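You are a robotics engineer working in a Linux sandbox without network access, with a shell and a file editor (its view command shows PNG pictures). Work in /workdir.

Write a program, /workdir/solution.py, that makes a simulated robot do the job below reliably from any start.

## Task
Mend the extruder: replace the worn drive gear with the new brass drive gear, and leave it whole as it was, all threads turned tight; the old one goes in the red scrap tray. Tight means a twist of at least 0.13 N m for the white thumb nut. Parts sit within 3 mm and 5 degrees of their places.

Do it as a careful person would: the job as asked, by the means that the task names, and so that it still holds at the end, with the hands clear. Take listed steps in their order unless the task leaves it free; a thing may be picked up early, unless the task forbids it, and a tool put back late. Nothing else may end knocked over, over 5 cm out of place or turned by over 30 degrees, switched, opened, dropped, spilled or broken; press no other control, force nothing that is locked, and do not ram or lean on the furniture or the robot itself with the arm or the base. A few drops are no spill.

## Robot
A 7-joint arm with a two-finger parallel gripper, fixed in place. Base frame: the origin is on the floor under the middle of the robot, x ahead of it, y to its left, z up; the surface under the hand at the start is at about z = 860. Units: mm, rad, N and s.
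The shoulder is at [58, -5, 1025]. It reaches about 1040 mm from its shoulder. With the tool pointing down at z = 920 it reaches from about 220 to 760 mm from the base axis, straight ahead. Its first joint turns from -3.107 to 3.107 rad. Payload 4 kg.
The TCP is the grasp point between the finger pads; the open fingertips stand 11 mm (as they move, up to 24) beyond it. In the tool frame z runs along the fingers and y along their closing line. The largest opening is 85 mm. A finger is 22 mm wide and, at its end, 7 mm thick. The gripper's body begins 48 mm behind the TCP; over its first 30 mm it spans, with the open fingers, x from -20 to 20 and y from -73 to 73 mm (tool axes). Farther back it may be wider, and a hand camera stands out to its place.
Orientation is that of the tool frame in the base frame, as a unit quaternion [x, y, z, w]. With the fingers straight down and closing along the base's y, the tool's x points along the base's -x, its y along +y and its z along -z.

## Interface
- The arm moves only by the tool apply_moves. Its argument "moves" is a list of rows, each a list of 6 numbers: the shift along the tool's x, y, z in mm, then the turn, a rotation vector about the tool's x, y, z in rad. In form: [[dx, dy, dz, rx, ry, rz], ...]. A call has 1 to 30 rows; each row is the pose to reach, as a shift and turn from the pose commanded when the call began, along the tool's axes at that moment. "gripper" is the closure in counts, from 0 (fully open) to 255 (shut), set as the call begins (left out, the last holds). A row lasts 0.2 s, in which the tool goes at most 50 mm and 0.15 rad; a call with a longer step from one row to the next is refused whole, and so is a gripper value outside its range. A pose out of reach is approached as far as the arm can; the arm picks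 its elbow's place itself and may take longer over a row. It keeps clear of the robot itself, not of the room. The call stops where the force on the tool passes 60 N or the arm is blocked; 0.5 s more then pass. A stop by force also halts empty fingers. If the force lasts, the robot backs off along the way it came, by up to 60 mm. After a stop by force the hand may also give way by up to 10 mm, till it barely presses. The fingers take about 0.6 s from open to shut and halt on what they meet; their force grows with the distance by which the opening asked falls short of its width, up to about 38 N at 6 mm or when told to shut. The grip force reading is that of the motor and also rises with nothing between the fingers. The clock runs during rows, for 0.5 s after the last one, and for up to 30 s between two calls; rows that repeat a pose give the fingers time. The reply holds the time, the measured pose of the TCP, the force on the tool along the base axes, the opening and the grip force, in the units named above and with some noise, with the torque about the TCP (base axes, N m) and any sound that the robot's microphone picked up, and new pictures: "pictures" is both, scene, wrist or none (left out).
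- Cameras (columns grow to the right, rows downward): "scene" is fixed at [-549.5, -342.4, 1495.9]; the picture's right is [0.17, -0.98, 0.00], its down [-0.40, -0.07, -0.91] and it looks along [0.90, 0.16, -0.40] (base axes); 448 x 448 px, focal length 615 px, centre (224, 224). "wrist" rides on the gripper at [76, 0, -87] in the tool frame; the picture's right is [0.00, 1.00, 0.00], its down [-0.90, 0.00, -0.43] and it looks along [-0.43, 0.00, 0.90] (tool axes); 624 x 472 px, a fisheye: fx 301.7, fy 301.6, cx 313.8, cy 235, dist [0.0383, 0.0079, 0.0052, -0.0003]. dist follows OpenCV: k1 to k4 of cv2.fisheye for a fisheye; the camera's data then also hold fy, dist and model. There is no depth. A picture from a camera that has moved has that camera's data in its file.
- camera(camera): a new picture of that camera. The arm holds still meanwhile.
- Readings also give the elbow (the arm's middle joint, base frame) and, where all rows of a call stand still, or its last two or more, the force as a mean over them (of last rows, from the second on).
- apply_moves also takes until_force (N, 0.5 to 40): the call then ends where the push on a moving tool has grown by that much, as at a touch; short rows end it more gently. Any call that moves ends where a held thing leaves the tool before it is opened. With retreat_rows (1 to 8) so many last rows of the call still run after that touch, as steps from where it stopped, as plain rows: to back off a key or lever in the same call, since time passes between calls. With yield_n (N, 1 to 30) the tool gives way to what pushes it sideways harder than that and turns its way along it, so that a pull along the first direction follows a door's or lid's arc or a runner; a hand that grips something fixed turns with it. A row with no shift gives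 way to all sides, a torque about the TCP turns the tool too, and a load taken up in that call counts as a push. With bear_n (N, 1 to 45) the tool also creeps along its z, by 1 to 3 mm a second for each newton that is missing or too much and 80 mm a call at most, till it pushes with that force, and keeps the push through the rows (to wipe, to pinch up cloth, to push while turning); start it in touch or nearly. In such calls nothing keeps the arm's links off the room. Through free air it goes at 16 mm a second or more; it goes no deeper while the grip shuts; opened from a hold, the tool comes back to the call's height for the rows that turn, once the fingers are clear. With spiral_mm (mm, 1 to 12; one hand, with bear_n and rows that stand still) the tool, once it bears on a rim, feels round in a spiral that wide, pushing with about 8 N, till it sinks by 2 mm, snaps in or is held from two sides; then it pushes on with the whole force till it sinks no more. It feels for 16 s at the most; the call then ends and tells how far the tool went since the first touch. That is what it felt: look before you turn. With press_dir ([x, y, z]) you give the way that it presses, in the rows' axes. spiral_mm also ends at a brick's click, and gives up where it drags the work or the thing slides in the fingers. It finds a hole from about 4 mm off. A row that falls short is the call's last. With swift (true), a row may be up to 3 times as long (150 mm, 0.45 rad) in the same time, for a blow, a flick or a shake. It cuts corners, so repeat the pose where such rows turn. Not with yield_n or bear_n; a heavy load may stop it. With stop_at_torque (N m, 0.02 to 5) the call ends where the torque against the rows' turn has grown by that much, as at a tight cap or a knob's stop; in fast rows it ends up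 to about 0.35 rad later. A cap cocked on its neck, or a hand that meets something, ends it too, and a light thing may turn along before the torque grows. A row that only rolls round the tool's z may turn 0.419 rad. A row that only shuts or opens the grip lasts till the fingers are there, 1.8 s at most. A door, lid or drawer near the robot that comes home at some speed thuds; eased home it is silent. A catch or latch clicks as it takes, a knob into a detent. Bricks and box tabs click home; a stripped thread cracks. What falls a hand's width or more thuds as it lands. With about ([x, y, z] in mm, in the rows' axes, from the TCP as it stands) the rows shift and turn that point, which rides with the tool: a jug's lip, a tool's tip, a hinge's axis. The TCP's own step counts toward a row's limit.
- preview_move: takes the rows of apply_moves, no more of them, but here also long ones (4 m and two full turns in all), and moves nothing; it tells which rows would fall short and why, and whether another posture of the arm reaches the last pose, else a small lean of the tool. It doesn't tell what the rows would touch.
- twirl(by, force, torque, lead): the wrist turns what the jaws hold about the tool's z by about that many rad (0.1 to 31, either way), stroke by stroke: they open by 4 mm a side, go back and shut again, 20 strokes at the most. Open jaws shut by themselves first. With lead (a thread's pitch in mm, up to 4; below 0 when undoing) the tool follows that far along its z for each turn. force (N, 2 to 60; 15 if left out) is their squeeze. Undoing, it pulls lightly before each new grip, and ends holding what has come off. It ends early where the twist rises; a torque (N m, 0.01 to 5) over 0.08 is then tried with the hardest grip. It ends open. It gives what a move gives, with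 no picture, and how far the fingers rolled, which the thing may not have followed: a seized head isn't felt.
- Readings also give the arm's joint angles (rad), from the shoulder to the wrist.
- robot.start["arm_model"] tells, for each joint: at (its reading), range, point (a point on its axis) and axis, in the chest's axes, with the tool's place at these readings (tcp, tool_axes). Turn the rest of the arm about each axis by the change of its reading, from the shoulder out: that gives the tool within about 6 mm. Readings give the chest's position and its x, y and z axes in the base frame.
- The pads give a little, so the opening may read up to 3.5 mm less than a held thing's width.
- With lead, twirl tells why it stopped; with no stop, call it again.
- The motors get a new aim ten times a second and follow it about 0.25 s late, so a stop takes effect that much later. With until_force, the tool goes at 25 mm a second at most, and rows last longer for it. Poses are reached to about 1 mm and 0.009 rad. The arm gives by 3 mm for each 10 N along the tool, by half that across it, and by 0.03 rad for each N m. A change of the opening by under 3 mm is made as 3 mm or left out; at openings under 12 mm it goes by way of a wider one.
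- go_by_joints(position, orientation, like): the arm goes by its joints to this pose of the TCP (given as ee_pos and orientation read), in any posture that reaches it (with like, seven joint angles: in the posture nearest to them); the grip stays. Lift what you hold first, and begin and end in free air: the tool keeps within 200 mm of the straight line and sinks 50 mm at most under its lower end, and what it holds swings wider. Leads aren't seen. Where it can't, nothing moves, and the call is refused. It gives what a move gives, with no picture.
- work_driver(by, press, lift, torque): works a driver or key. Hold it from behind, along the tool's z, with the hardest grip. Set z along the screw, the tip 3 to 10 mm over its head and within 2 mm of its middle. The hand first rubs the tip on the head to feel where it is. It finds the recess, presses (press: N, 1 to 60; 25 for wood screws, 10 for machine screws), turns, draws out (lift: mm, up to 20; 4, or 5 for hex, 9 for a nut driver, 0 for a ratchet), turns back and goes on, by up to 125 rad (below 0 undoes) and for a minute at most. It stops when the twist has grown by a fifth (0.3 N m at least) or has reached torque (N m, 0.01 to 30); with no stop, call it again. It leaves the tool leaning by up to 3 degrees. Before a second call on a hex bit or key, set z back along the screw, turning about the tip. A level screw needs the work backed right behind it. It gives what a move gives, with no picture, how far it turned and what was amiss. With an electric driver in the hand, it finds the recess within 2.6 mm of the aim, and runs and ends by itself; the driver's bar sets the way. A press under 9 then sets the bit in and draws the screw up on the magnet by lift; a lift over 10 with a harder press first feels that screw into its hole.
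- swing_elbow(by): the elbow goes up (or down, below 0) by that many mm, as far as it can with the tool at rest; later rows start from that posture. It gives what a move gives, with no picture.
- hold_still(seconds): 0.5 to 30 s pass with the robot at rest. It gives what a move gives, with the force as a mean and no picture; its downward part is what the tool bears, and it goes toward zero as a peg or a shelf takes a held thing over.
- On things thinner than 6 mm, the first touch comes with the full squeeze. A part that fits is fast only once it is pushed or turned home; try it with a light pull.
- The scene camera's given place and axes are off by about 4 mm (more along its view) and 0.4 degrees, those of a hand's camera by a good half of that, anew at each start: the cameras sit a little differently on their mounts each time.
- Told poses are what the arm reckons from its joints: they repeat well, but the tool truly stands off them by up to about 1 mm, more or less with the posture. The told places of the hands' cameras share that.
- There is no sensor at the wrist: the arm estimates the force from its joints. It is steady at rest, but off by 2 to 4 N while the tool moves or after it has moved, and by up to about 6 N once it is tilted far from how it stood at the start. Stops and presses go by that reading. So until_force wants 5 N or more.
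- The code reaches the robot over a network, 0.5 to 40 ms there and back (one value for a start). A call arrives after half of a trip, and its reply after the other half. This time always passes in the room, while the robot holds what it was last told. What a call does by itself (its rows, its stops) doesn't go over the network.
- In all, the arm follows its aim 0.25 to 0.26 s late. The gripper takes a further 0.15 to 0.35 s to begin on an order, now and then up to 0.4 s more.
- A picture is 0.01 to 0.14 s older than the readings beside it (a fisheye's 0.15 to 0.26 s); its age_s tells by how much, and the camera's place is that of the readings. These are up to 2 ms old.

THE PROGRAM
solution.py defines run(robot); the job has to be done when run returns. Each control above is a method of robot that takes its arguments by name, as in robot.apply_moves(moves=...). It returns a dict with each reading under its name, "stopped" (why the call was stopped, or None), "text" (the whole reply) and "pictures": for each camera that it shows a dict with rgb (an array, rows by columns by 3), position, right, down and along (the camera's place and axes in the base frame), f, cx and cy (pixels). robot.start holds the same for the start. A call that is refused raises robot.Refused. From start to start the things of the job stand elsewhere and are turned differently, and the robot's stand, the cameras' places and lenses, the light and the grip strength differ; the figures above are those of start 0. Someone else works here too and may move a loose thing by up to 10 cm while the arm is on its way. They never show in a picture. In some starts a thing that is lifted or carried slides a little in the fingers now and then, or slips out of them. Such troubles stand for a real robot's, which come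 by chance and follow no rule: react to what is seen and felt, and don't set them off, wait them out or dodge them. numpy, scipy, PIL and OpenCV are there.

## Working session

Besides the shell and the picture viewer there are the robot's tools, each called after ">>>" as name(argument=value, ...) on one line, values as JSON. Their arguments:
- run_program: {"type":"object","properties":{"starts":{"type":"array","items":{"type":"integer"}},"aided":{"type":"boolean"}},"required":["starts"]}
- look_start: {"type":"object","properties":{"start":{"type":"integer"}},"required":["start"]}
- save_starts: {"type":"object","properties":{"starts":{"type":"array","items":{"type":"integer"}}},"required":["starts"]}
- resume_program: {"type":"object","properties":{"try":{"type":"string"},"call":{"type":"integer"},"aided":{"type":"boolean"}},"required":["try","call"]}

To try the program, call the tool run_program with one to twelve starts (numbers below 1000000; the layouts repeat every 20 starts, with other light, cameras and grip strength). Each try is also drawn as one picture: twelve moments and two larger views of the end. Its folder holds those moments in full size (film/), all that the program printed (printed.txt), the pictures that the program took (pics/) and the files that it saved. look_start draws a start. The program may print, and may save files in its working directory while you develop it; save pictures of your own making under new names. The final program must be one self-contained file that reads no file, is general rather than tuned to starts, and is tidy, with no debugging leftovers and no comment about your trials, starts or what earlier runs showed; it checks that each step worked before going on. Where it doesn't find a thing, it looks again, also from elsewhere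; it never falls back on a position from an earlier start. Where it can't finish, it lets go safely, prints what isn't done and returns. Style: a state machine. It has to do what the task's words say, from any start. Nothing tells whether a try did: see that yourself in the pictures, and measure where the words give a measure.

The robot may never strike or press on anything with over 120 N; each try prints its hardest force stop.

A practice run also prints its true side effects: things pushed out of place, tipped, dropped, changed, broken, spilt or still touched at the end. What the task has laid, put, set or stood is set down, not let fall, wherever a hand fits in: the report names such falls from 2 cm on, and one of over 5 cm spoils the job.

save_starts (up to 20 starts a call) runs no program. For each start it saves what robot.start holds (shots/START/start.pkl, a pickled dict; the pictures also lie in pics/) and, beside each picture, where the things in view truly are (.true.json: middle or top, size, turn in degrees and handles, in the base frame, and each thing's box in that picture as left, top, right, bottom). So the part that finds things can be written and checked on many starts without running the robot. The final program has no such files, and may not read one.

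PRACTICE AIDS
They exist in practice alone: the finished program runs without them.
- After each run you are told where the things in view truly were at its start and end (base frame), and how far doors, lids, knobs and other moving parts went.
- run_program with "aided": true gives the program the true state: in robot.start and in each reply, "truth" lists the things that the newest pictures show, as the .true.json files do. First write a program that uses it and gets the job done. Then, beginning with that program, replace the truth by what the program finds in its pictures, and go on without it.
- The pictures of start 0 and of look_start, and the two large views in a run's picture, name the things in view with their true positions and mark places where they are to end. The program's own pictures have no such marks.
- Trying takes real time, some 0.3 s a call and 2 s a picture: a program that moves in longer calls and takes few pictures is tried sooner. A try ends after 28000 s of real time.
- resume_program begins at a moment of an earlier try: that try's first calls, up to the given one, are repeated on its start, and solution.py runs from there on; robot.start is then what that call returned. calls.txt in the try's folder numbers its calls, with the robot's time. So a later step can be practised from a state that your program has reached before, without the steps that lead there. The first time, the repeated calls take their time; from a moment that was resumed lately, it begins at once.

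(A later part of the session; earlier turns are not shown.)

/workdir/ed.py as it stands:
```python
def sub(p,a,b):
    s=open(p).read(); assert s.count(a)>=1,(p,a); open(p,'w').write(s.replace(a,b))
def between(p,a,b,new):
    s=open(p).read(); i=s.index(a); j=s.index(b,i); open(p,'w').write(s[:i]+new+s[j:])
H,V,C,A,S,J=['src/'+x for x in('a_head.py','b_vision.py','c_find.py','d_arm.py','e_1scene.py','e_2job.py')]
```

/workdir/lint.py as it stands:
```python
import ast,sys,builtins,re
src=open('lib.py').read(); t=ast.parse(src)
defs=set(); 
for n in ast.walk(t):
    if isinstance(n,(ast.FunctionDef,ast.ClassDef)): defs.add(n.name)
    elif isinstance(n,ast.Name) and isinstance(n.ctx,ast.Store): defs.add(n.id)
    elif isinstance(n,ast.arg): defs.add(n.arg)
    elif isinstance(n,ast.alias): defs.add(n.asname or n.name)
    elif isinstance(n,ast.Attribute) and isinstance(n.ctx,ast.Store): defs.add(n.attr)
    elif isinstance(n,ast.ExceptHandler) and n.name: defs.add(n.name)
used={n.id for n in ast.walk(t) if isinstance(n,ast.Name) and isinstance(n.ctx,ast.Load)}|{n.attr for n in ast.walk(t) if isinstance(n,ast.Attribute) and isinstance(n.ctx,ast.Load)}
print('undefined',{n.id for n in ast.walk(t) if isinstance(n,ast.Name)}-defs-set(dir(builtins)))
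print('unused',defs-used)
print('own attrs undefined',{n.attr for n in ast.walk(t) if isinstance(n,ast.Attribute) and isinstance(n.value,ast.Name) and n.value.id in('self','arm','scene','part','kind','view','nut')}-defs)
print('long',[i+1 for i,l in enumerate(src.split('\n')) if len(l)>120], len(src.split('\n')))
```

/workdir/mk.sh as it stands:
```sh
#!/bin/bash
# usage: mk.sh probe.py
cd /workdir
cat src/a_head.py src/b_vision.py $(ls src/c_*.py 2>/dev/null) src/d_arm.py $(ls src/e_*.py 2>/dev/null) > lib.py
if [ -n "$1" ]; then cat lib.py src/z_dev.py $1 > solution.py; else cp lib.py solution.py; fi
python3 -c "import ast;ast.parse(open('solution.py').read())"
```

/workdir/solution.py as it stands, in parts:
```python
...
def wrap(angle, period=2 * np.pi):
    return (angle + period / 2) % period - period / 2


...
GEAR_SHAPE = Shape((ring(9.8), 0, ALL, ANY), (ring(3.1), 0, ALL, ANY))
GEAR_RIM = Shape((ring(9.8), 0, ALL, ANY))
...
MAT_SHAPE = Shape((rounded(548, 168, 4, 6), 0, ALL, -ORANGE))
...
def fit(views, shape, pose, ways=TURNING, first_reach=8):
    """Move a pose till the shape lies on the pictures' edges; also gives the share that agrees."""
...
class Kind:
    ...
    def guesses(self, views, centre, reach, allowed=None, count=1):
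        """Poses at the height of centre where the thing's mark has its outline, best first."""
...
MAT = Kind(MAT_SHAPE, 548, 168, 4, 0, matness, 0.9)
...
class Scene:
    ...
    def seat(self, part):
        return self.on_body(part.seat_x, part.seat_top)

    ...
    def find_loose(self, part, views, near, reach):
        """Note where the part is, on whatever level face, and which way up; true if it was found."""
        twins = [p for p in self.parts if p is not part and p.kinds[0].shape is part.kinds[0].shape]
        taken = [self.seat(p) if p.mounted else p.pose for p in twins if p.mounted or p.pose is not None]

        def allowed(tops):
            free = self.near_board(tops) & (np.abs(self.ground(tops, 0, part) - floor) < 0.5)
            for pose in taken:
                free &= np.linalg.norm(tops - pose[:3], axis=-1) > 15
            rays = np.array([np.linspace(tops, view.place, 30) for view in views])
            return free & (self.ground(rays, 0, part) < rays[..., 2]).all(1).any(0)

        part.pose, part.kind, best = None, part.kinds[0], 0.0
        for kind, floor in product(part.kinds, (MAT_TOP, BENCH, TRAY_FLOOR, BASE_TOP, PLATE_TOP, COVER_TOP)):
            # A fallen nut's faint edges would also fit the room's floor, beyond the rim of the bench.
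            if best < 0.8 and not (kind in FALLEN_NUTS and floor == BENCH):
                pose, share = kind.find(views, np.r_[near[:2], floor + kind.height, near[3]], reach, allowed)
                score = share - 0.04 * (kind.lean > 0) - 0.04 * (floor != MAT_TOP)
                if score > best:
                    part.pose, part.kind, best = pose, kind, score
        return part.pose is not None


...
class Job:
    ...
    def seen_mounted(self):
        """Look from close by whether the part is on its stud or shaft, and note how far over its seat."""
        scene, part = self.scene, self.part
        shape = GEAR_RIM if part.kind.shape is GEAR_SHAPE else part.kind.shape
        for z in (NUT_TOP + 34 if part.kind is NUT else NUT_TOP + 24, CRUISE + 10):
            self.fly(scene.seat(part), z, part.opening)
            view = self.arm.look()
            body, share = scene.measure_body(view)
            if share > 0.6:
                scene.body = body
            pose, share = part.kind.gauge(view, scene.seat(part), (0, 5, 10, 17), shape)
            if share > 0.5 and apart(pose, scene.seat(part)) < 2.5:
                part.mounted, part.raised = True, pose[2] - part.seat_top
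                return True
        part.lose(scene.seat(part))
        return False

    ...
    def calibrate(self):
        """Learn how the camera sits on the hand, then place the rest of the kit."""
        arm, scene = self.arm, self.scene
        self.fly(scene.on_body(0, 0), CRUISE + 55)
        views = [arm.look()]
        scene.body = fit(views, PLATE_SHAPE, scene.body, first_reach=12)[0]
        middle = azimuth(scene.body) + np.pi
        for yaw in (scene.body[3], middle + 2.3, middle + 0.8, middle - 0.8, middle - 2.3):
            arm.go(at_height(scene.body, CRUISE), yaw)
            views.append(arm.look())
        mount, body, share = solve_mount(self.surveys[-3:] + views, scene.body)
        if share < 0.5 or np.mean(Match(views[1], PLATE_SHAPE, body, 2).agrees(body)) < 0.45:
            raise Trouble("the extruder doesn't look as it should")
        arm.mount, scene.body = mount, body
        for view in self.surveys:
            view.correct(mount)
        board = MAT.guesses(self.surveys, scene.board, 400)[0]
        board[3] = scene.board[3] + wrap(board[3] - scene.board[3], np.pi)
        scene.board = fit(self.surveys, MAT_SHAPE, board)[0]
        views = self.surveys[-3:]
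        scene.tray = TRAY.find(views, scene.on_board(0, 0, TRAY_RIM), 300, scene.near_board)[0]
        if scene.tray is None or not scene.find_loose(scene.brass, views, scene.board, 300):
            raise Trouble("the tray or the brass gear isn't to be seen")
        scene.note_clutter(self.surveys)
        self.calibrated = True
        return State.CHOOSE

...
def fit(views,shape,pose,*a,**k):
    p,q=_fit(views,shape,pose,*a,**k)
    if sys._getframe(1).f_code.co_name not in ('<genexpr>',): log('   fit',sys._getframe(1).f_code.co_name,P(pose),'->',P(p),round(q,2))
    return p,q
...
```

>>> run_program(starts=[71,147,120,144,170,133,81,110,166,175], aided=true)

```text
start 71: the program ran to its end; ended at 1126 s after 320 calls; force stops 0; side effects: none; picture: runs/029_start71/film.png
truly, at the start (base frame, mm): extruder body middle [546.0, -149.0, 914.0], turned -144.0 degrees; brass drive gear middle [397.0, -305.0, 877.0], turned -133.0 degrees; idler bearing middle [540.0, -163.0, 931.0], turned -144.0 degrees; extruder cover middle [550.0, -155.0, 945.0], turned -144.0 degrees; white thumb nut middle [579.0, -134.0, 955.0], turned -144.0 degrees; white thumb nut middle [521.0, -176.0, 955.0], turned -144.0 degrees; worn drive gear middle [558.0, -149.0, 931.0], turned -144.0 degrees; red scrap tray top [352.0, -399.0, 873.0], turned -133.0 degrees; scrap tray middle [352.0, -399.0, 881.0], turned -133.0 degrees; terminal block middle [354.0, -658.0, 867.0], turned 25.0 degrees; relay board middle [428.0, -605.0, 865.0], turned -135.0 degrees; extruder kit board middle [497.0, -241.0, 868.0], turned -133.0 degrees; amplifier board middle [488.0, -544.0, 865.0], turned -135.0 degrees
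truly, at the end (base frame, mm): extruder body middle [546.0, -149.0, 914.0], turned -144.0 degrees; brass drive gear middle [559.0, -150.0, 931.0], turned -143.0 degrees; idler bearing middle [541.0, -163.0, 931.0], turned -144.0 degrees; extruder cover middle [551.0, -155.0, 945.0], turned -143.0 degrees; white thumb nut middle [580.0, -134.0, 955.0], turned -170.0 degrees; white thumb nut middle [522.0, -177.0, 955.0], turned -170.0 degrees; worn drive gear middle [351.0, -399.0, 881.0], turned -133.0 degrees; red scrap tray top [352.0, -399.0, 873.0], turned -133.0 degrees; extruder kit board middle [497.0, -241.0, 868.0], turned -133.0 degrees; extruder leaflet middle [655.0, -372.0, 980.0], turned -135.0 degrees; motor test stand flywheel middle [854.0, -204.0, 920.0], turned to -0.0 degrees (shut 0.0, open 360.0); potentiometer middle [821.0, -28.0, 873.0], turned -40.0 degrees; scrap tray middle [352.0, -399.0, 881.0], turned -133.0 degrees; motor test stand middle [863.0, -212.0, 897.0], turned -135.0 degrees; test lead middle [896.0, -307.0, 880.0]; test lead middle [918.0, -287.0, 880.0]
truly, parts that move: motor test stand flywheel turns from 0 (shut) to 360 (open) degrees: -0 at the start, -0 to -0 on the way, -0 at the end; cell tester test button slides from 0 (shut) to 2 (open) mm: -0 at the start, -0 to -0 on the way, -0 at the end
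first thumb nut: tight at 0.26 N m
second thumb nut: tight at 0.30 N m
The extruder is mended.

start 147: the program ran to its end; ended at 1099 s after 307 calls; force stops 0; side effects: none; picture: runs/029_start147/film.png
truly, at the start (base frame, mm): extruder body middle [517.0, -284.0, 914.0], turned -167.0 degrees; brass drive gear middle [341.0, -411.0, 877.0], turned -136.0 degrees; idler bearing middle [506.0, -295.0, 931.0], turned -167.0 degrees; extruder cover middle [518.0, -292.0, 945.0], turned -167.0 degrees; white thumb nut middle [553.0, -284.0, 955.0], turned -167.0 degrees; white thumb nut middle [483.0, -300.0, 955.0], turned -167.0 degrees; worn drive gear middle [528.0, -290.0, 931.0], turned -167.0 degrees; red scrap tray top [289.0, -502.0, 873.0], turned -136.0 degrees; scrap tray middle [289.0, -502.0, 881.0], turned -136.0 degrees; extruder kit board middle [445.0, -353.0, 868.0], turned -136.0 degrees
truly, at the end (base frame, mm): extruder body middle [517.0, -284.0, 914.0], turned -166.0 degrees; brass drive gear middle [528.0, -289.0, 931.0], turned -166.0 degrees; idler bearing middle [506.0, -295.0, 931.0], turned -167.0 degrees; extruder cover middle [518.0, -293.0, 945.0], turned -166.0 degrees; white thumb nut middle [553.0, -283.0, 955.0], turned 163.0 degrees; white thumb nut middle [483.0, -300.0, 955.0], turned 164.0 degrees; worn drive gear middle [289.0, -501.0, 881.0], turned -136.0 degrees; red scrap tray top [289.0, -502.0, 873.0], turned -136.0 degrees; extruder kit board middle [445.0, -353.0, 868.0], turned -136.0 degrees; extruder leaflet middle [620.0, -478.0, 980.0], turned -135.0 degrees; motor test stand flywheel middle [819.0, -309.0, 920.0], turned to -0.0 degrees (shut 0.0, open 360.0); scrap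 tray middle [289.0, -502.0, 881.0], turned -136.0 degrees; motor test stand middle [827.0, -318.0, 897.0], turned -135.0 degrees; potentiometer middle [824.0, -193.0, 873.0], turned -38.0 degrees; amplifier board middle [453.0, -650.0, 865.0], turned -135.0 degrees
truly, parts that move: motor test stand flywheel turns from 0 (shut) to 360 (open) degrees: -0 at the start, -0 to -0 on the way, -0 at the end; cell tester test button slides from 0 (shut) to 2 (open) mm: -0 at the start, -0 to -0 on the way, -0 at the end
first thumb nut: tight at 0.23 N m
second thumb nut: tight at 0.23 N m
The extruder is mended.

start 120: the program ran to its end; ended at 1159 s after 328 calls; force stops 0; side effects: none; picture: runs/029_start120/film.png
truly, at the start (base frame, mm): extruder body middle [607.0, -134.0, 914.0], turned -125.0 degrees; brass drive gear middle [438.0, -268.0, 877.0], turned -135.0 degrees; idler bearing middle [607.0, -148.0, 931.0], turned -125.0 degrees; extruder cover middle [614.0, -138.0, 945.0], turned -125.0 degrees; white thumb nut middle [634.0, -108.0, 955.0], turned -125.0 degrees; white thumb nut middle [593.0, -168.0, 955.0], turned -125.0 degrees; worn drive gear middle [619.0, -130.0, 931.0], turned -125.0 degrees; red scrap tray top [388.0, -360.0, 873.0], turned -135.0 degrees; extruder kit board middle [541.0, -209.0, 868.0], turned -135.0 degrees; scrap tray middle [388.0, -360.0, 881.0], turned -135.0 degrees; extruder leaflet middle [691.0, -337.0, 980.0], turned -135.0 degrees
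truly, at the end (base frame, mm): extruder body middle [608.0, -134.0, 914.0], turned -124.0 degrees; brass drive gear middle [620.0, -130.0, 931.0], turned -66.0 degrees; idler bearing middle [607.0, -149.0, 931.0], turned -125.0 degrees; extruder cover middle [615.0, -138.0, 945.0], turned -124.0 degrees; white thumb nut middle [594.0, -168.0, 955.0], turned -163.0 degrees; white thumb nut middle [635.0, -109.0, 955.0], turned -29.0 degrees; worn drive gear middle [387.0, -359.0, 881.0], turned -136.0 degrees; red scrap tray top [388.0, -359.0, 873.0], turned -135.0 degrees; extruder kit board middle [541.0, -209.0, 868.0], turned -135.0 degrees; extruder leaflet middle [691.0, -337.0, 980.0], turned -135.0 degrees; motor test stand flywheel middle [890.0, -168.0, 920.0], turned to -0.0 degrees (shut 0.0, open 360.0); motor test stand middle [898.0, -176.0, 897.0], turned -135.0 degrees; scrap tray middle [388.0, -359.0, 881.0], turned -135.0 degrees; potentiometer middle [868.0, 57.0, 873.0], turned -35.0 degrees; test lead middle [932.0, -272.0, 880.0]; test lead middle [953.0, -251.0, 880.0]
truly, parts that move: motor test stand flywheel turns from 0 (shut) to 360 (open) degrees: -0 at the start, -0 to -0 on the way, -0 at the end; cell tester test button slides from 0 (shut) to 2 (open) mm: -0 at the start, -0 to -0 on the way, -0 at the end
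PARK, cover: it slipped out of the fingers
first thumb nut: tight at 0.24 N m
second thumb nut: tight at 0.22 N m
The extruder is mended.

start 144: the program ran to its end; ended at 1085 s after 306 calls; force stops 0; side effects: none; picture: runs/029_start144/film.png
truly, at the start (base frame, mm): extruder body middle [640.0, -252.0, 914.0], turned -143.0 degrees; brass drive gear middle [455.0, -372.0, 877.0], turned -137.0 degrees; idler bearing middle [634.0, -265.0, 931.0], turned -143.0 degrees; extruder cover middle [644.0, -258.0, 945.0], turned -143.0 degrees; white thumb nut middle [673.0, -237.0, 955.0], turned -143.0 degrees; white thumb nut middle [615.0, -279.0, 955.0], turned -143.0 degrees; worn drive gear middle [652.0, -252.0, 931.0], turned -143.0 degrees; red scrap tray top [403.0, -463.0, 873.0], turned -137.0 degrees; scrap tray middle [403.0, -463.0, 881.0], turned -137.0 degrees; extruder kit board middle [559.0, -315.0, 868.0], turned -137.0 degrees
truly, at the end (base frame, mm): extruder body middle [640.0, -251.0, 914.0], turned -144.0 degrees; brass drive gear middle [653.0, -252.0, 931.0], turned -144.0 degrees; idler bearing middle [635.0, -265.0, 931.0], turned -144.0 degrees; extruder cover middle [645.0, -258.0, 945.0], turned -144.0 degrees; white thumb nut middle [674.0, -236.0, 955.0], turned -179.0 degrees; white thumb nut middle [616.0, -279.0, 955.0], turned -178.0 degrees; worn drive gear middle [404.0, -463.0, 881.0], turned -137.0 degrees; red scrap tray top [404.0, -463.0, 873.0], turned -137.0 degrees; extruder kit board middle [560.0, -315.0, 868.0], turned -137.0 degrees; extruder leaflet middle [691.0, -478.0, 980.0], turned -135.0 degrees; motor test stand flywheel middle [890.0, -309.0, 920.0], turned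 to -0.0 degrees (shut 0.0, open 360.0); potentiometer middle [846.0, -134.0, 873.0], turned -49.0 degrees; motor test stand middle [898.0, -318.0, 897.0], turned -135.0 degrees; scrap tray middle [404.0, -463.0, 881.0], turned -137.0 degrees; test lead middle [932.0, -413.0, 880.0]; test lead middle [953.0, -392.0, 880.0]
truly, parts that move: motor test stand flywheel turns from 0 (shut) to 360 (open) degrees: -0 at the start, -0 to -0 on the way, -0 at the end; cell tester test button slides from 0 (shut) to 2 (open) mm: -0 at the start, -0 to -0 on the way, -0 at the end
first thumb nut: tight at 0.32 N m
second thumb nut: tight at 0.27 N m
The extruder is mended.

start 170: the program ran to its end; ended at 1107 s after 319 calls; force stops 0; side effects: none; picture: runs/029_start170/film.png
truly, at the start (base frame, mm): extruder body middle [375.0, -219.0, 914.0], turned -125.0 degrees; brass drive gear middle [242.0, -302.0, 877.0], turned -135.0 degrees; idler bearing middle [374.0, -234.0, 931.0], turned -125.0 degrees; extruder cover middle [381.0, -223.0, 945.0], turned -125.0 degrees; white thumb nut middle [402.0, -194.0, 955.0], turned -125.0 degrees; white thumb nut middle [361.0, -253.0, 955.0], turned -125.0 degrees; worn drive gear middle [387.0, -215.0, 931.0], turned -125.0 degrees; red scrap tray top [192.0, -393.0, 873.0], turned -135.0 degrees; scrap tray middle [192.0, -393.0, 881.0], turned -135.0 degrees; extruder kit board middle [345.0, -242.0, 868.0], turned -135.0 degrees; relay board middle [286.0, -605.0, 865.0], turned -135.0 degrees; amplifier board middle [346.0, -544.0, 865.0], turned -135.0 degrees; terminal block middle [212.0, -658.0, 867.0], turned 25.0 degrees; extruder leaflet middle [514.0, -372.0, 980.0],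 turned -135.0 degrees
truly, at the end (base frame, mm): extruder body middle [376.0, -218.0, 914.0], turned -126.0 degrees; brass drive gear middle [388.0, -215.0, 931.0], turned -6.0 degrees; idler bearing middle [375.0, -233.0, 931.0], turned -126.0 degrees; extruder cover middle [382.0, -222.0, 945.0], turned -126.0 degrees; white thumb nut middle [403.0, -194.0, 955.0], turned -155.0 degrees; white thumb nut middle [361.0, -252.0, 955.0], turned -143.0 degrees; worn drive gear middle [191.0, -394.0, 881.0], turned -136.0 degrees; red scrap tray top [192.0, -393.0, 873.0], turned -135.0 degrees; extruder kit board middle [345.0, -242.0, 868.0], turned -135.0 degrees; extruder leaflet middle [514.0, -372.0, 980.0], turned -135.0 degrees; scrap tray middle [192.0, -393.0, 881.0], turned -135.0 degrees; motor test stand flywheel middle [713.0, -204.0, 920.0], turned to -0.0 degrees (shut 0.0, open 360.0); amplifier board middle [346.0, -544.0, 865.0], turned -135.0 degrees; motor test stand middle [721.0, -212.0, 897.0], turned -135.0 degrees; potentiometer middle [647.0, 10.0, 873.0], turned -11.0 degrees; test lead middle [755.0, -307.0, 880.0]
truly, parts that move: motor test stand flywheel turns from 0 (shut) to 360 (open) degrees: -0 at the start, -0 to -0 on the way, -0 at the end
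first thumb nut: tight at 0.28 N m
second thumb nut: tight at 0.17 N m
The extruder is mended.

start 133: the program ran to its end; ended at 1084 s after 302 calls; force stops 0; side effects: none; picture: runs/029_start133/film.png
truly, at the start (base frame, mm): extruder body middle [654.0, -188.0, 914.0], turned -138.0 degrees; brass drive gear middle [469.0, -292.0, 877.0], turned -137.0 degrees; idler bearing middle [650.0, -202.0, 931.0], turned -138.0 degrees; extruder cover middle [659.0, -194.0, 945.0], turned -138.0 degrees; white thumb nut middle [686.0, -169.0, 955.0], turned -138.0 degrees; white thumb nut middle [633.0, -218.0, 955.0], turned -138.0 degrees; worn drive gear middle [667.0, -187.0, 931.0], turned -138.0 degrees; red scrap tray top [416.0, -382.0, 873.0], turned -137.0 degrees; extruder kit board middle [574.0, -236.0, 868.0], turned -137.0 degrees
truly, at the end (base frame, mm): extruder body middle [654.0, -188.0, 914.0], turned -138.0 degrees; brass drive gear middle [667.0, -187.0, 931.0], turned -139.0 degrees; idler bearing middle [650.0, -202.0, 931.0], turned -138.0 degrees; extruder cover middle [660.0, -194.0, 945.0], turned -138.0 degrees; white thumb nut middle [686.0, -170.0, 955.0], turned -169.0 degrees; white thumb nut middle [633.0, -218.0, 955.0], turned -171.0 degrees; worn drive gear middle [416.0, -382.0, 881.0], turned -137.0 degrees; red scrap tray top [416.0, -382.0, 873.0], turned -137.0 degrees; extruder kit board middle [574.0, -236.0, 868.0], turned -137.0 degrees; extruder leaflet middle [691.0, -408.0, 980.0], turned -135.0 degrees; motor test stand flywheel middle [890.0, -239.0, 920.0], turned to -0.0 degrees (shut 0.0, open 360.0); potentiometer middle [872.0, -132.0, 873.0], turned -22.0 degrees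; motor test stand middle [898.0, -247.0, 897.0], turned -135.0 degrees; scrap tray middle [416.0, -382.0, 881.0], turned -137.0 degrees; test lead middle [932.0, -342.0, 880.0]; test lead middle [953.0, -322.0, 880.0]
truly, parts that move: motor test stand flywheel turns from 0 (shut) to 360 (open) degrees: -0 at the start, -0 to -0 on the way, -0 at the end; cell tester test button slides from 0 (shut) to 2 (open) mm: -0 at the start, -0 to -0 on the way, -0 at the end
first thumb nut: tight at 0.24 N m
second thumb nut: tight at 0.31 N m
The extruder is mended.

start 81: the program ran to its end; ended at 1110 s after 309 calls; force stops 0; side effects: none; picture: runs/029_start81/film.png
truly, at the start (base frame, mm): extruder body middle [461.0, -266.0, 914.0], turned -145.0 degrees; brass drive gear middle [376.0, -315.0, 877.0], turned -135.0 degrees; idler bearing middle [455.0, -280.0, 931.0], turned -145.0 degrees; extruder cover middle [466.0, -273.0, 945.0], turned -145.0 degrees; white thumb nut middle [495.0, -252.0, 955.0], turned -145.0 degrees; white thumb nut middle [436.0, -293.0, 955.0], turned -145.0 degrees; worn drive gear middle [474.0, -267.0, 931.0], turned -145.0 degrees; red scrap tray top [327.0, -408.0, 873.0], turned -135.0 degrees; scrap tray middle [327.0, -408.0, 881.0], turned -135.0 degrees; extruder kit board middle [478.0, -255.0, 868.0], turned -135.0 degrees
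truly, at the end (base frame, mm): extruder body middle [462.0, -266.0, 914.0], turned -144.0 degrees; brass drive gear middle [474.0, -267.0, 931.0], turned -144.0 degrees; idler bearing middle [456.0, -280.0, 931.0], turned -144.0 degrees; extruder cover middle [466.0, -273.0, 945.0], turned -144.0 degrees; white thumb nut middle [496.0, -252.0, 955.0], turned -175.0 degrees; white thumb nut middle [437.0, -293.0, 955.0], turned -173.0 degrees; worn drive gear middle [326.0, -408.0, 881.0], turned -134.0 degrees; red scrap tray top [327.0, -408.0, 873.0], turned -135.0 degrees; extruder kit board middle [478.0, -255.0, 868.0], turned -135.0 degrees; extruder leaflet middle [612.0, -399.0, 980.0], turned -135.0 degrees; scrap tray middle [327.0, -408.0, 881.0], turned -135.0 degrees; motor test stand flywheel middle [819.0, -239.0, 920.0], turned to -0.0 degrees (shut 0.0, open 360.0); motor test stand middle [827.0, -247.0, 897.0], turned -135.0 degrees; relay board middle [393.0, -640.0, 865.0], turned -135.0 degrees
truly, parts that move: motor test stand flywheel turns from 0 (shut) to 360 (open) degrees: -0 at the start, -0 to -0 on the way, -0 at the end
first thumb nut: tight at 0.25 N m
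second thumb nut: tight at 0.26 N m
The extruder is mended.

start 110: the program ran to its end; ended at 1104 s after 311 calls; force stops 0; side effects: none; picture: runs/029_start110/film.png
truly, at the start (base frame, mm): extruder body middle [375.0, -219.0, 914.0], turned -125.0 degrees; brass drive gear middle [242.0, -302.0, 877.0], turned -135.0 degrees; extruder cover middle [382.0, -223.0, 945.0], turned -125.0 degrees; white thumb nut middle [402.0, -194.0, 955.0], turned -125.0 degrees; white thumb nut middle [361.0, -253.0, 955.0], turned -125.0 degrees; red scrap tray top [192.0, -393.0, 873.0], turned -135.0 degrees; extruder kit board middle [345.0, -242.0, 868.0], turned -135.0 degrees; extruder leaflet middle [514.0, -372.0, 980.0], turned -135.0 degrees; potentiometer middle [647.0, 11.0, 873.0], turned -11.0 degrees
truly, at the end (base frame, mm): extruder body middle [375.0, -218.0, 914.0], turned -126.0 degrees; extruder cover middle [381.0, -222.0, 945.0], turned -126.0 degrees; white thumb nut middle [403.0, -193.0, 955.0], turned -154.0 degrees; white thumb nut middle [360.0, -251.0, 955.0], turned -153.0 degrees; worn drive gear middle [188.0, -396.0, 881.0], turned -136.0 degrees; red scrap tray top [192.0, -393.0, 873.0], turned -135.0 degrees; extruder kit board middle [345.0, -242.0, 868.0], turned -135.0 degrees; extruder leaflet middle [514.0, -372.0, 980.0], turned -135.0 degrees; scrap tray middle [192.0, -393.0, 881.0], turned -135.0 degrees; motor test stand flywheel middle [713.0, -203.0, 920.0], turned to -0.0 degrees (shut 0.0, open 360.0); amplifier board middle [347.0, -544.0, 865.0], turned -135.0 degrees; motor test stand middle [721.0, -212.0, 897.0], turned -135.0 degrees; potentiometer middle [647.0, 11.0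, 873.0], turned -11.0 degrees; test lead middle [755.0, -307.0, 880.0]; test lead middle [777.0, -286.0, 880.0]; iron lead middle [458.0, -613.0, 867.0]
truly, parts that move: motor test stand flywheel turns from 0 (shut) to 360 (open) degrees: -0 at the start, -0 to -0 on the way, -0 at the end
first thumb nut: tight at 0.33 N m
second thumb nut: tight at 0.23 N m
The extruder is mended.

start 166: the program ran to its end; ended at 1207 s after 386 calls; force stops 0; side effects: none; picture: runs/029_start166/film.png
truly, at the start (base frame, mm): extruder body middle [549.0, -147.0, 914.0], turned -137.0 degrees; brass drive gear middle [418.0, -207.0, 877.0], turned -135.0 degrees; idler bearing middle [545.0, -161.0, 931.0], turned -137.0 degrees; extruder cover middle [554.0, -152.0, 945.0], turned -137.0 degrees; white thumb nut middle [580.0, -127.0, 955.0], turned -137.0 degrees; white thumb nut middle [528.0, -177.0, 955.0], turned -137.0 degrees; worn drive gear middle [562.0, -145.0, 931.0], turned -137.0 degrees; red scrap tray top [369.0, -299.0, 873.0], turned -135.0 degrees; scrap tray middle [369.0, -299.0, 881.0], turned -135.0 degrees
truly, at the end (base frame, mm): extruder body middle [549.0, -147.0, 914.0], turned -137.0 degrees; brass drive gear middle [562.0, -146.0, 931.0], turned -137.0 degrees; idler bearing middle [545.0, -161.0, 931.0], turned -136.0 degrees; extruder cover middle [555.0, -153.0, 945.0], turned -137.0 degrees; white thumb nut middle [581.0, -128.0, 955.0], turned -167.0 degrees; white thumb nut middle [529.0, -177.0, 955.0], turned 162.0 degrees; worn drive gear middle [370.0, -300.0, 881.0], turned -135.0 degrees; red scrap tray top [370.0, -299.0, 873.0], turned -135.0 degrees; extruder kit board middle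 [521.0, -146.0, 868.0], turned -135.0 degrees; extruder leaflet middle [655.0, -301.0, 980.0], turned -135.0 degrees; scrap tray middle [370.0, -299.0, 881.0], turned -135.0 degrees; motor test stand flywheel middle [854.0, -133.0, 920.0], turned to -0.0 degrees (shut 0.0, open 360.0); potentiometer middle [820.0, -24.0, 873.0], turned -17.0 degrees; motor test stand middle [863.0, -141.0, 897.0], turned -135.0 degrees; amplifier board middle [488.0, -474.0, 865.0], turned -135.0 degrees; test lead middle [896.0, -236.0, 880.0]
truly, parts that move: motor test stand flywheel turns from 0 (shut) to 360 (open) degrees: -0 at the start, -0 to -0 on the way, -0 at the end; cell tester test button slides from 0 (shut) to 2 (open) mm: -0 at the start, -0 to -0 on the way, -0 at the end
TIGHTEN, first thumb nut: it resists with only 0.00 N m
first thumb nut: tight at 0.28 N m
second thumb nut: tight at 0.29 N m
The extruder is mended.

start 175: the program ran to its end; ended at 1174 s after 379 calls; force stops 0; side effects: none; picture: runs/029_start175/film.png
truly, at the start (base frame, mm): extruder body middle [556.0, -140.0, 914.0], turned -143.0 degrees; brass drive gear middle [400.0, -287.0, 877.0], turned -136.0 degrees; idler bearing middle [551.0, -154.0, 931.0], turned -143.0 degrees; extruder cover middle [561.0, -146.0, 945.0], turned -143.0 degrees; white thumb nut middle [589.0, -124.0, 955.0], turned -143.0 degrees; white thumb nut middle [532.0, -168.0, 955.0], turned -143.0 degrees; worn drive gear middle [569.0, -140.0, 931.0], turned -143.0 degrees; red scrap tray top [349.0, -378.0, 873.0], turned -136.0 degrees
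truly, at the end (base frame, mm): extruder body middle [556.0, -140.0, 914.0], turned -143.0 degrees; brass drive gear middle [569.0, -140.0, 931.0], turned -143.0 degrees; idler bearing middle [551.0, -153.0, 931.0], turned -143.0 degrees; extruder cover middle [561.0, -146.0, 945.0], turned -143.0 degrees; white thumb nut middle [590.0, -125.0, 955.0], turned -173.0 degrees; white thumb nut middle [532.0, -168.0, 955.0], turned -170.0 degrees; worn drive gear middle [348.0, -378.0, 881.0], turned -73.0 degrees; red scrap tray top [349.0, -378.0, 873.0], turned -136.0 degrees; extruder kit board middle [503.0, -229.0, 868.0], turned -136.0 degrees; extruder leaflet middle [655.0, -372.0, 980.0], turned -135.0 degrees; potentiometer middle [809.0, -87.0, 873.0], turned -45.0 degrees; motor test stand flywheel middle [854.0, -204.0, 920.0], turned to -0.0 degrees (shut 0.0, open 360.0); motor test stand middle [863.0, -212.0, 897.0], turned -135.0 degrees; scrap tray middle [349.0, -378.0, 881.0], turned -136.0 degrees; test lead middle [896.0, -307.0, 880.0]; test lead middle [918.0, -287.0, 880.0]
truly, parts that move: motor test stand flywheel turns from 0 (shut) to 360 (open) degrees: -0 at the start, -0 to -0 on the way, -0 at the end; cell tester test button slides from 0 (shut) to 2 (open) mm: -0 at the start, -0 to -0 on the way, -0 at the end
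SCRAP, worn gear: it slipped out of the fingers
SCRAP, worn gear: it slipped out of the fingers
first thumb nut: tight at 0.20 N m
second thumb nut: tight at 0.24 N m
The extruder is mended.
```

```bash
cd /workdir; n=$(grep -n "PRINT PARK" runs/029_start120/log.txt | head -1 | cut -d: -f1); sed -n "$((n-3)),$((n+42))p" runs/029_start120/log.txt | grep -v "^#" | cut -c1-180; echo; n=$(grep -n "PRINT TIGHTEN" runs/029_start166/log.txt | head -1 | cut -d: -f1); sed -n "$((n-75)),$((n+40))p" runs/029_start166/log.txt | grep -E "STATE|twirl|height|PRINT" | cut -c1-420; echo; grep -E "^STATE|PRINT|close worn|T worn" runs/029_start175/log.txt | sed -n '14,60p' | cut -c1-150
```

```text
PRINT PARK, cover: it slipped out of the fingers
STATE RECOVER cover t 546.9 call 104 grasp [  0.1   0.  -16.1   0.3] pose None body [ 613.9 -137.7  923.   235.6]
STATE CHOOSE cover t 550.0 call 107 grasp [  0.1   0.  -16.1   0.3] pose None body [ 613.9 -137.7  923.   235.6]
STATE SEARCH first thumb nut t 550.0 call 107 grasp [  0.1   0.  -16.1   0.3] pose None body [ 613.9 -137.7  923.   235.6]
   bfit measure lean0 [ 524.3 -177.2  882.     0. ] -> [ 524.  -176.5  882.     0. ] 0.69
   bfit measure lean27 [ 524.3 -175.7  889.   168.2] -> [ 524.2 -176.4  889.   249.1] 0.75
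   bfit measure lean27 [ 579.8 -129.2  901.    37.4] -> [ 583.8 -126.4  901.    68.1] 0.56
   bfit measure lean47 [ 524.3 -175.7  891.5  112.1] -> [ 524.3 -176.1  891.5  245.9] 0.64
   bfit measure lean47 [ 579.8 -130.7  903.5    0. ] -> [ 585.9 -124.5  903.5   56.6] 0.56
   bfit measure lean90 [ 582.8 -127.7  904.2   56.1] -> [ 587.5 -121.8  904.2   57. ] 0.58
   bfit measure lean0 [656.  -44.7 882.    0. ] -> [652.9 -47.9 882.    0. ] 0.86
   bfit measure lean0 [ 525.5 -175.2  882.     0. ] -> [ 523.7 -175.8  882.     0. ] 0.54
STATE CHOOSE first thumb nut t 569.9 call 113 grasp [  0.1   0.  -16.1   0.3] pose [ 652.9  -47.9  882.  -180. ] body [ 613.9 -137.7  923.   235.6]
STATE SEARCH second thumb nut t 569.9 call 113 grasp [  0.1   0.  -16.1   0.3] pose None body [ 613.9 -137.7  923.   235.6]
   bfit measure lean0 [ 519.3 -180.3  882.     0. ] -> [ 524.1 -175.9  882.     0. ] 0.87
STATE CHOOSE second thumb nut t 577.5 call 116 grasp [  0.1   0.  -16.1   0.3] pose [ 524.1 -175.9  882.  -180. ] body [ 613.9 -137.7  923.   235.6]
STATE SEARCH cover t 577.5 call 116 grasp [  0.1   0.  -16.1   0.3] pose None body [ 613.9 -137.7  923.   235.6]
   bfit measure lean0 [ 512.4 -260.7  877.    46.6] -> [ 511.1 -260.6  877.    44.5] 0.97
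STATE CHOOSE cover t 581.6 call 119 grasp [  0.1   0.  -16.1   0.3] pose [ 511.1 -260.6  877.  -135.5] body [ 613.9 -137.7  923.   235.6]
STATE SEARCH brass gear t 581.6 call 119 grasp [  0.1   0.  -16.1   0.3] pose None body [ 613.9 -137.7  923.   235.6]
   bfit measure lean0 [ 438.2 -268.3  885.     0. ] -> [ 437.9 -267.6  885.     0. ] 1.0
STATE CHOOSE brass gear t 584.3 call 122 grasp [  0.1   0.  -16.1   0.3] pose [ 437.9 -267.6  885.   180. ] body [ 613.9 -137.7  923.   235.6]
STATE LIFT_OFF worn gear t 584.3 call 122 grasp [  0.1   0.  -16.1   0.3] pose None body [ 613.9 -137.7  923.   235.6]

STATE SCREW_DOWN first thumb nut t 695.9 call 212 grasp [  0.7  -0.2 -13.6   0. ] pose None body [ 555.1 -152.2  923.   224.1]
#213 twirl {by:31,lead:1.0,force:20,torque:0.2} | t 758.4 p [581.4, -127.3, 976.8] ypr [-24.8   0.5   0.8] F [-2.31, 2.82, -0.09] Tz -0.07 w 34.4 0.1 q37 0.782 -2.976 fingers rolled: 16.93 ; strokes: 6
#215 twirl {by:31,lead:1.0,force:20,torque:0.2} | t 834.9 p [581.6, -126.2, 973.9] ypr [106.3   0.2   0.4] F [0.29, 0.1, -0.82] Tz -0.04 w 34.4 0.0 q37 0.286 -0.929 fingers rolled: 13.177 ; strokes: 7 ; stopped: the twist at the wrist rose to the torque asked for
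   height first thumb nut 1.2527948853283988
STATE TIGHTEN first thumb nut t 844.5 call 224 grasp [  0.7  -0.2 -13.6   0. ] pose None body [ 555.8 -151.7  923.   224.5]
PRINT TIGHTEN, first thumb nut: it resists with only 0.00 N m
STATE RECOVER first thumb nut t 885.5 call 272 grasp [ -0.    0.  -14.7  -0.2] pose None body [ 555.8 -151.7  923.   224.5]
STATE CHOOSE first thumb nut t 886.9 call 274 grasp [ -0.    0.  -14.7  -0.2] pose None body [ 555.8 -151.7  923.   224.5]
STATE SEARCH second thumb nut t 886.9 call 274 grasp [ -0.    0.  -14.7  -0.2] pose None body [ 555.8 -151.7  923.   224.5]
STATE CHOOSE second thumb nut t 890.2 call 277 grasp [ -0.    0.  -14.7  -0.2] pose [ 576.4  -50.   882.  -180. ] body [ 555.8 -151.7  923.   224.5]
STATE SCREW_DOWN first thumb nut t 890.2 call 277 grasp [ -0.    0.  -14.7  -0.2] pose None body [ 555.8 -151.7  923.   224.5]
   height first thumb nut 1.0479923694053923
#291 twirl {by:31,lead:1.0,force:20,torque:0.2} | t 932.0 p [581.5, -126.6, 976.3] ypr [88.9 -0.6  0.1] F [-2.85, 1.39, -0.4] Tz -0.1 w 34.4 0.2 q37 0.387 -1.176 fingers rolled: 6.37 ; strokes: 4 ; stopped: the twist at the wrist rose to the torque asked for

STATE SCRAP worn gear t 566.5 call 121 grasp [ -0.1   0.  -11.9   0.1] pose None body [ 560.1 -145.4  923.   217.1]
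PRINT SCRAP, worn gear: it slipped out of the fingers
STATE RECOVER worn gear t 569.0 call 123 grasp [ -0.1   0.  -11.9   0.1] pose None body [ 560.1 -145.4  923.   217.1]
STATE CHOOSE worn gear t 571.0 call 125 grasp [ -0.1   0.  -11.9   0.1] pose None body [ 560.1 -145.4  923.   217.1]
STATE SEARCH first thumb nut t 571.0 call 125 grasp [ -0.1   0.  -11.9   0.1] pose None body [ 560.1 -145.4  923.   217.1]
STATE CHOOSE first thumb nut t 573.6 call 128 grasp [ -0.1   0.  -11.9   0.1] pose [ 622.7  -68.3  882.  -180. ] body [ 560.1 -145.4  923.   217.1]
STATE SEARCH second thumb nut t 573.6 call 128 grasp [ -0.1   0.  -11.9   0.1] pose None body [ 560.1 -145.4  923.   217.1]
STATE CHOOSE second thumb nut t 577.4 call 131 grasp [ -0.1   0.  -11.9   0.1] pose [ 517.5 -237.4  882.  -180. ] body [ 560.1 -145.4  923.   217.1]
STATE SEARCH cover t 577.4 call 131 grasp [ -0.1   0.  -11.9   0.1] pose None body [ 560.1 -145.4  923.   217.1]
STATE CHOOSE cover t 580.6 call 134 grasp [ -0.1   0.  -11.9   0.1] pose [ 471.1 -292.4  877.  -136.4] body [ 560.1 -145.4  923.   217.1]
STATE SEARCH worn gear t 580.6 call 134 grasp [ -0.1   0.  -11.9   0.1] pose None body [ 560.1 -145.4  923.   217.1]
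STATE CHOOSE worn gear t 583.4 call 137 grasp [ -0.1   0.  -11.9   0.1] pose [ 478.6 -169.4  885.  -180. ] body [ 560.1 -145.4  923.   217.1]
STATE SEARCH brass gear t 583.4 call 137 grasp [ -0.1   0.  -11.9   0.1] pose None body [ 560.1 -145.4  923.   217.1]
STATE CHOOSE brass gear t 586.8 call 140 grasp [ -0.1   0.  -11.9   0.1] pose [ 399.7 -286.7  885.   180. ] body [ 560.1 -145.4  923.   217.1]
STATE PICK_UP worn gear t 586.8 call 140 grasp [ -0.1   0.  -11.9   0.1] pose [ 478.6 -169.4  885.  -180. ] body [ 560.1 -145.4  923.   217.1]
   close worn gear [ 478.8 -169.5  885.   224. ] lean 0.0
   T worn drive gear [479.0, -170.0, 877.0] -138.0 180 [869.0, 885.0]
STATE SCRAP worn gear t 606.7 call 152 grasp [ -0.5   0.2 -12.5 179.7] pose None body [ 560.1 -145.4  923.   217.1]
PRINT SCRAP, worn gear: it slipped out of the fingers
STATE RECOVER worn gear t 612.5 call 156 grasp [ -0.5   0.2 -12.5 179.7] pose None body [ 560.1 -145.4  923.   217.1]
STATE CHOOSE worn gear t 615.6 call 159 grasp [ -0.5   0.2 -12.5 179.7] pose None body [ 560.1 -145.4  923.   217.1]
STATE SEARCH first thumb nut t 615.6 call 159 grasp [ -0.5   0.2 -12.5 179.7] pose None body [ 560.1 -145.4  923.   217.1]
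STATE CHOOSE first thumb nut t 619.4 call 162 grasp [ -0.5   0.2 -12.5 179.7] pose [ 622.5  -68.5  882.  -180. ] body [ 560.1 -145.4  923.   217.1]
STATE SEARCH second thumb nut t 619.4 call 162 grasp [ -0.5   0.2 -12.5 179.7] pose None body [ 560.1 -145.4  923.   217.1]
STATE CHOOSE second thumb nut t 623.2 call 165 grasp [ -0.5   0.2 -12.5 179.7] pose [ 517.2 -237.5  882.  -180. ] body [ 560.1 -145.4  923.   217.1]
STATE SEARCH cover t 623.2 call 165 grasp [ -0.5   0.2 -12.5 179.7] pose None body [ 560.1 -145.4  923.   217.1]
STATE CHOOSE cover t 626.4 call 168 grasp [ -0.5   0.2 -12.5 179.7] pose [ 471.  -292.4  877.  -136.4] body [ 560.1 -145.4  923.   217.1]
STATE SEARCH worn gear t 626.4 call 168 grasp [ -0.5   0.2 -12.5 179.7] pose None body [ 560.1 -145.4  923.   217.1]
STATE CHOOSE worn gear t 628.9 call 171 grasp [ -0.5   0.2 -12.5 179.7] pose [ 432.  -243.8  885.   121.8] body [ 560.1 -145.4  923.   217.1]
STATE SEARCH brass gear t 628.9 call 171 grasp [ -0.5   0.2 -12.5 179.7] pose None body [ 560.1 -145.4  923.   217.1]
STATE CHOOSE brass gear t 631.9 call 174 grasp [ -0.5   0.2 -12.5 179.7] pose [ 399.5 -286.7  885.   180. ] body [ 560.1 -145.4  923.   217.1]
STATE PICK_UP worn gear t 631.9 call 174 grasp [ -0.5   0.2 -12.5 179.7] pose [ 432.  -243.8  885.   121.8] body [ 560.1 -145.4  923.   217.1]
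   close worn gear [ 432.6 -243.5  885.   224. ] lean 0.0
   T worn drive gear [432.0, -244.0, 877.0] -73.0 180 [869.0, 885.0]
STATE SCRAP worn gear t 648.9 call 186 grasp [  0.1  -0.7 -11.8   0. ] pose None body [ 560.1 -145.4  923.   217.1]
STATE CHOOSE worn gear t 660.8 call 197 grasp [  0.1  -0.7 -11.8   0. ] pose [ 348.1 -377.7  889.  -180. ] body [ 560.1 -145.4  923.   217.1]
STATE PICK_UP brass gear t 660.8 call 197 grasp [  0.1  -0.7 -11.8   0. ] pose [ 399.5 -286.7  885.   180. ] body [ 560.1 -145.4  923.   217.1]
STATE PUT_ON brass gear t 676.6 call 210 grasp [  0.3  -0.1 -10.6  -0.9] pose None body [ 560.1 -145.4  923.   217.1]
STATE CHOOSE brass gear t 689.9 call 223 grasp [  0.3  -0.2 -13.   -0.9] pose None body [ 560.  -145.5  923.   217.2]
STATE PICK_UP cover t 689.9 call 223 grasp [  0.3  -0.2 -13.   -0.9] pose [ 471.  -292.4  877.  -136.4] body [ 560.  -145.5  923.   217.2]
STATE PUT_ON cover t 701.2 call 234 grasp [  0.6  -0.3 -16.6  -0.1] pose None body [ 560.  -145.5  923.   217.2]
STATE CHOOSE cover t 716.3 call 249 grasp [  0.6  -0.5 -16.5  -0.1] pose None body [ 560.1 -145.6  923.   217.1]
STATE PICK_UP first thumb nut t 716.3 call 249 grasp [  0.6  -0.5 -16.5  -0.1] pose [ 622.5  -68.5  882.  -180. ] body [ 560.1 -145.6  923.   217.1]
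STATE PUT_ON first thumb nut t 728.6 call 262 grasp [  0.9  -0.8 -14.5   0. ] pose None body [ 560.1 -145.6  923.   217.1]
STATE SCREW_DOWN first thumb nut t 736.7 call 271 grasp [  0.9  -0.6 -14.2   0. ] pose None body [ 560.1 -145.6  923.   217.1]
STATE TIGHTEN first thumb nut t 920.9 call 285 grasp [  0.9  -0.6 -14.2   0. ] pose None body [ 561.  -145.4  923.   217.4]
PRINT first thumb nut: tight at 0.20 N m
```

```bash
cd /workdir && cat > e13.py <<'E'
from ed import *
sub(S,'''        taken = [self.seat(p) if p.mounted else p.pose for p in twins if p.mounted or p.pose is not None]
''','''        taken = [self.seat(p) if p.mounted else p.last_seen if p.pose is None else p.pose for p in twins]
''')
sub(J,'''        board = MAT.guesses(self.surveys, scene.board, 400)[0]
        board[3] = scene.board[3] + wrap(board[3] - scene.board[3], np.pi)
        scene.board = fit(self.surveys, MAT_SHAPE, board)[0]
''','''        for board in MAT.guesses(self.surveys, scene.board, 400):
            board[3] = scene.board[3] + wrap(board[3] - scene.board[3], np.pi)
            scene.board = fit(self.surveys, MAT_SHAPE, board)[0]
''')
sub(J,'''        shape = GEAR_RIM if part.kind.shape is GEAR_SHAPE''','''        # The end of the shaft hides the edge of a gear's bore.
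        shape = GEAR_RIM if part.kind.shape is GEAR_SHAPE''')
E
python3 e13.py && ./mk.sh && python3 lint.py && cp -r src src_v5 && grep -n -E "truth|open\(\"|pickle|import os|start [0-9]|trial|debug" solution.py; grep -n "#" solution.py | cut -c1-150; md5sum solution.py
```

```text
undefined set()
unused {'tighten', '_', 'pick_up', 'turn_up', 'recover', 'calibrate', 'unscrew', 'search', 'scrap', 'put_on', 'inspect', 'give_up', 'screw_down', 'lift_off', 'survey', 'choose'}
own attrs undefined set()
long [] 1421
19:# Heights of the bench and of the kit's faces over it.
25:# Places along the extruder's plate, from its middle.
28:# ---------------------------------------------------------------- geometry
79:# ---------------------------------------------------------------- the outlines of the parts
81:# A tone is the way the colour changes from outside an edge to inside it.
164:# ---------------------------------------------------------------- pictures
166:# The median colour of a wide view of the room in plain light.
207:        # Each block runs between two sections: half its width in x, its span in y, its z.
288:# The ways in which a fit may move a pose.
362:# ---------------------------------------------------------------- finding things
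511:# On its side, the worn gear is spotted by the bright groove round its middle.
515:# ---------------------------------------------------------------- the arm
677:# ---------------------------------------------------------------- what stands where
873:            # A fallen nut's faint edges would also fit the room's floor, beyond the rim of the bench.
882:# ---------------------------------------------------------------- the job
927:    # ---- moving and looking
1004:        # The end of the shaft hides the edge of a gear's bore.
1085:    # ---- the states
1173:            # A nut that merely sits on its stud binds unless its thread is started first.
035edc075055903d792a8c5d0428e262  solution.py
```

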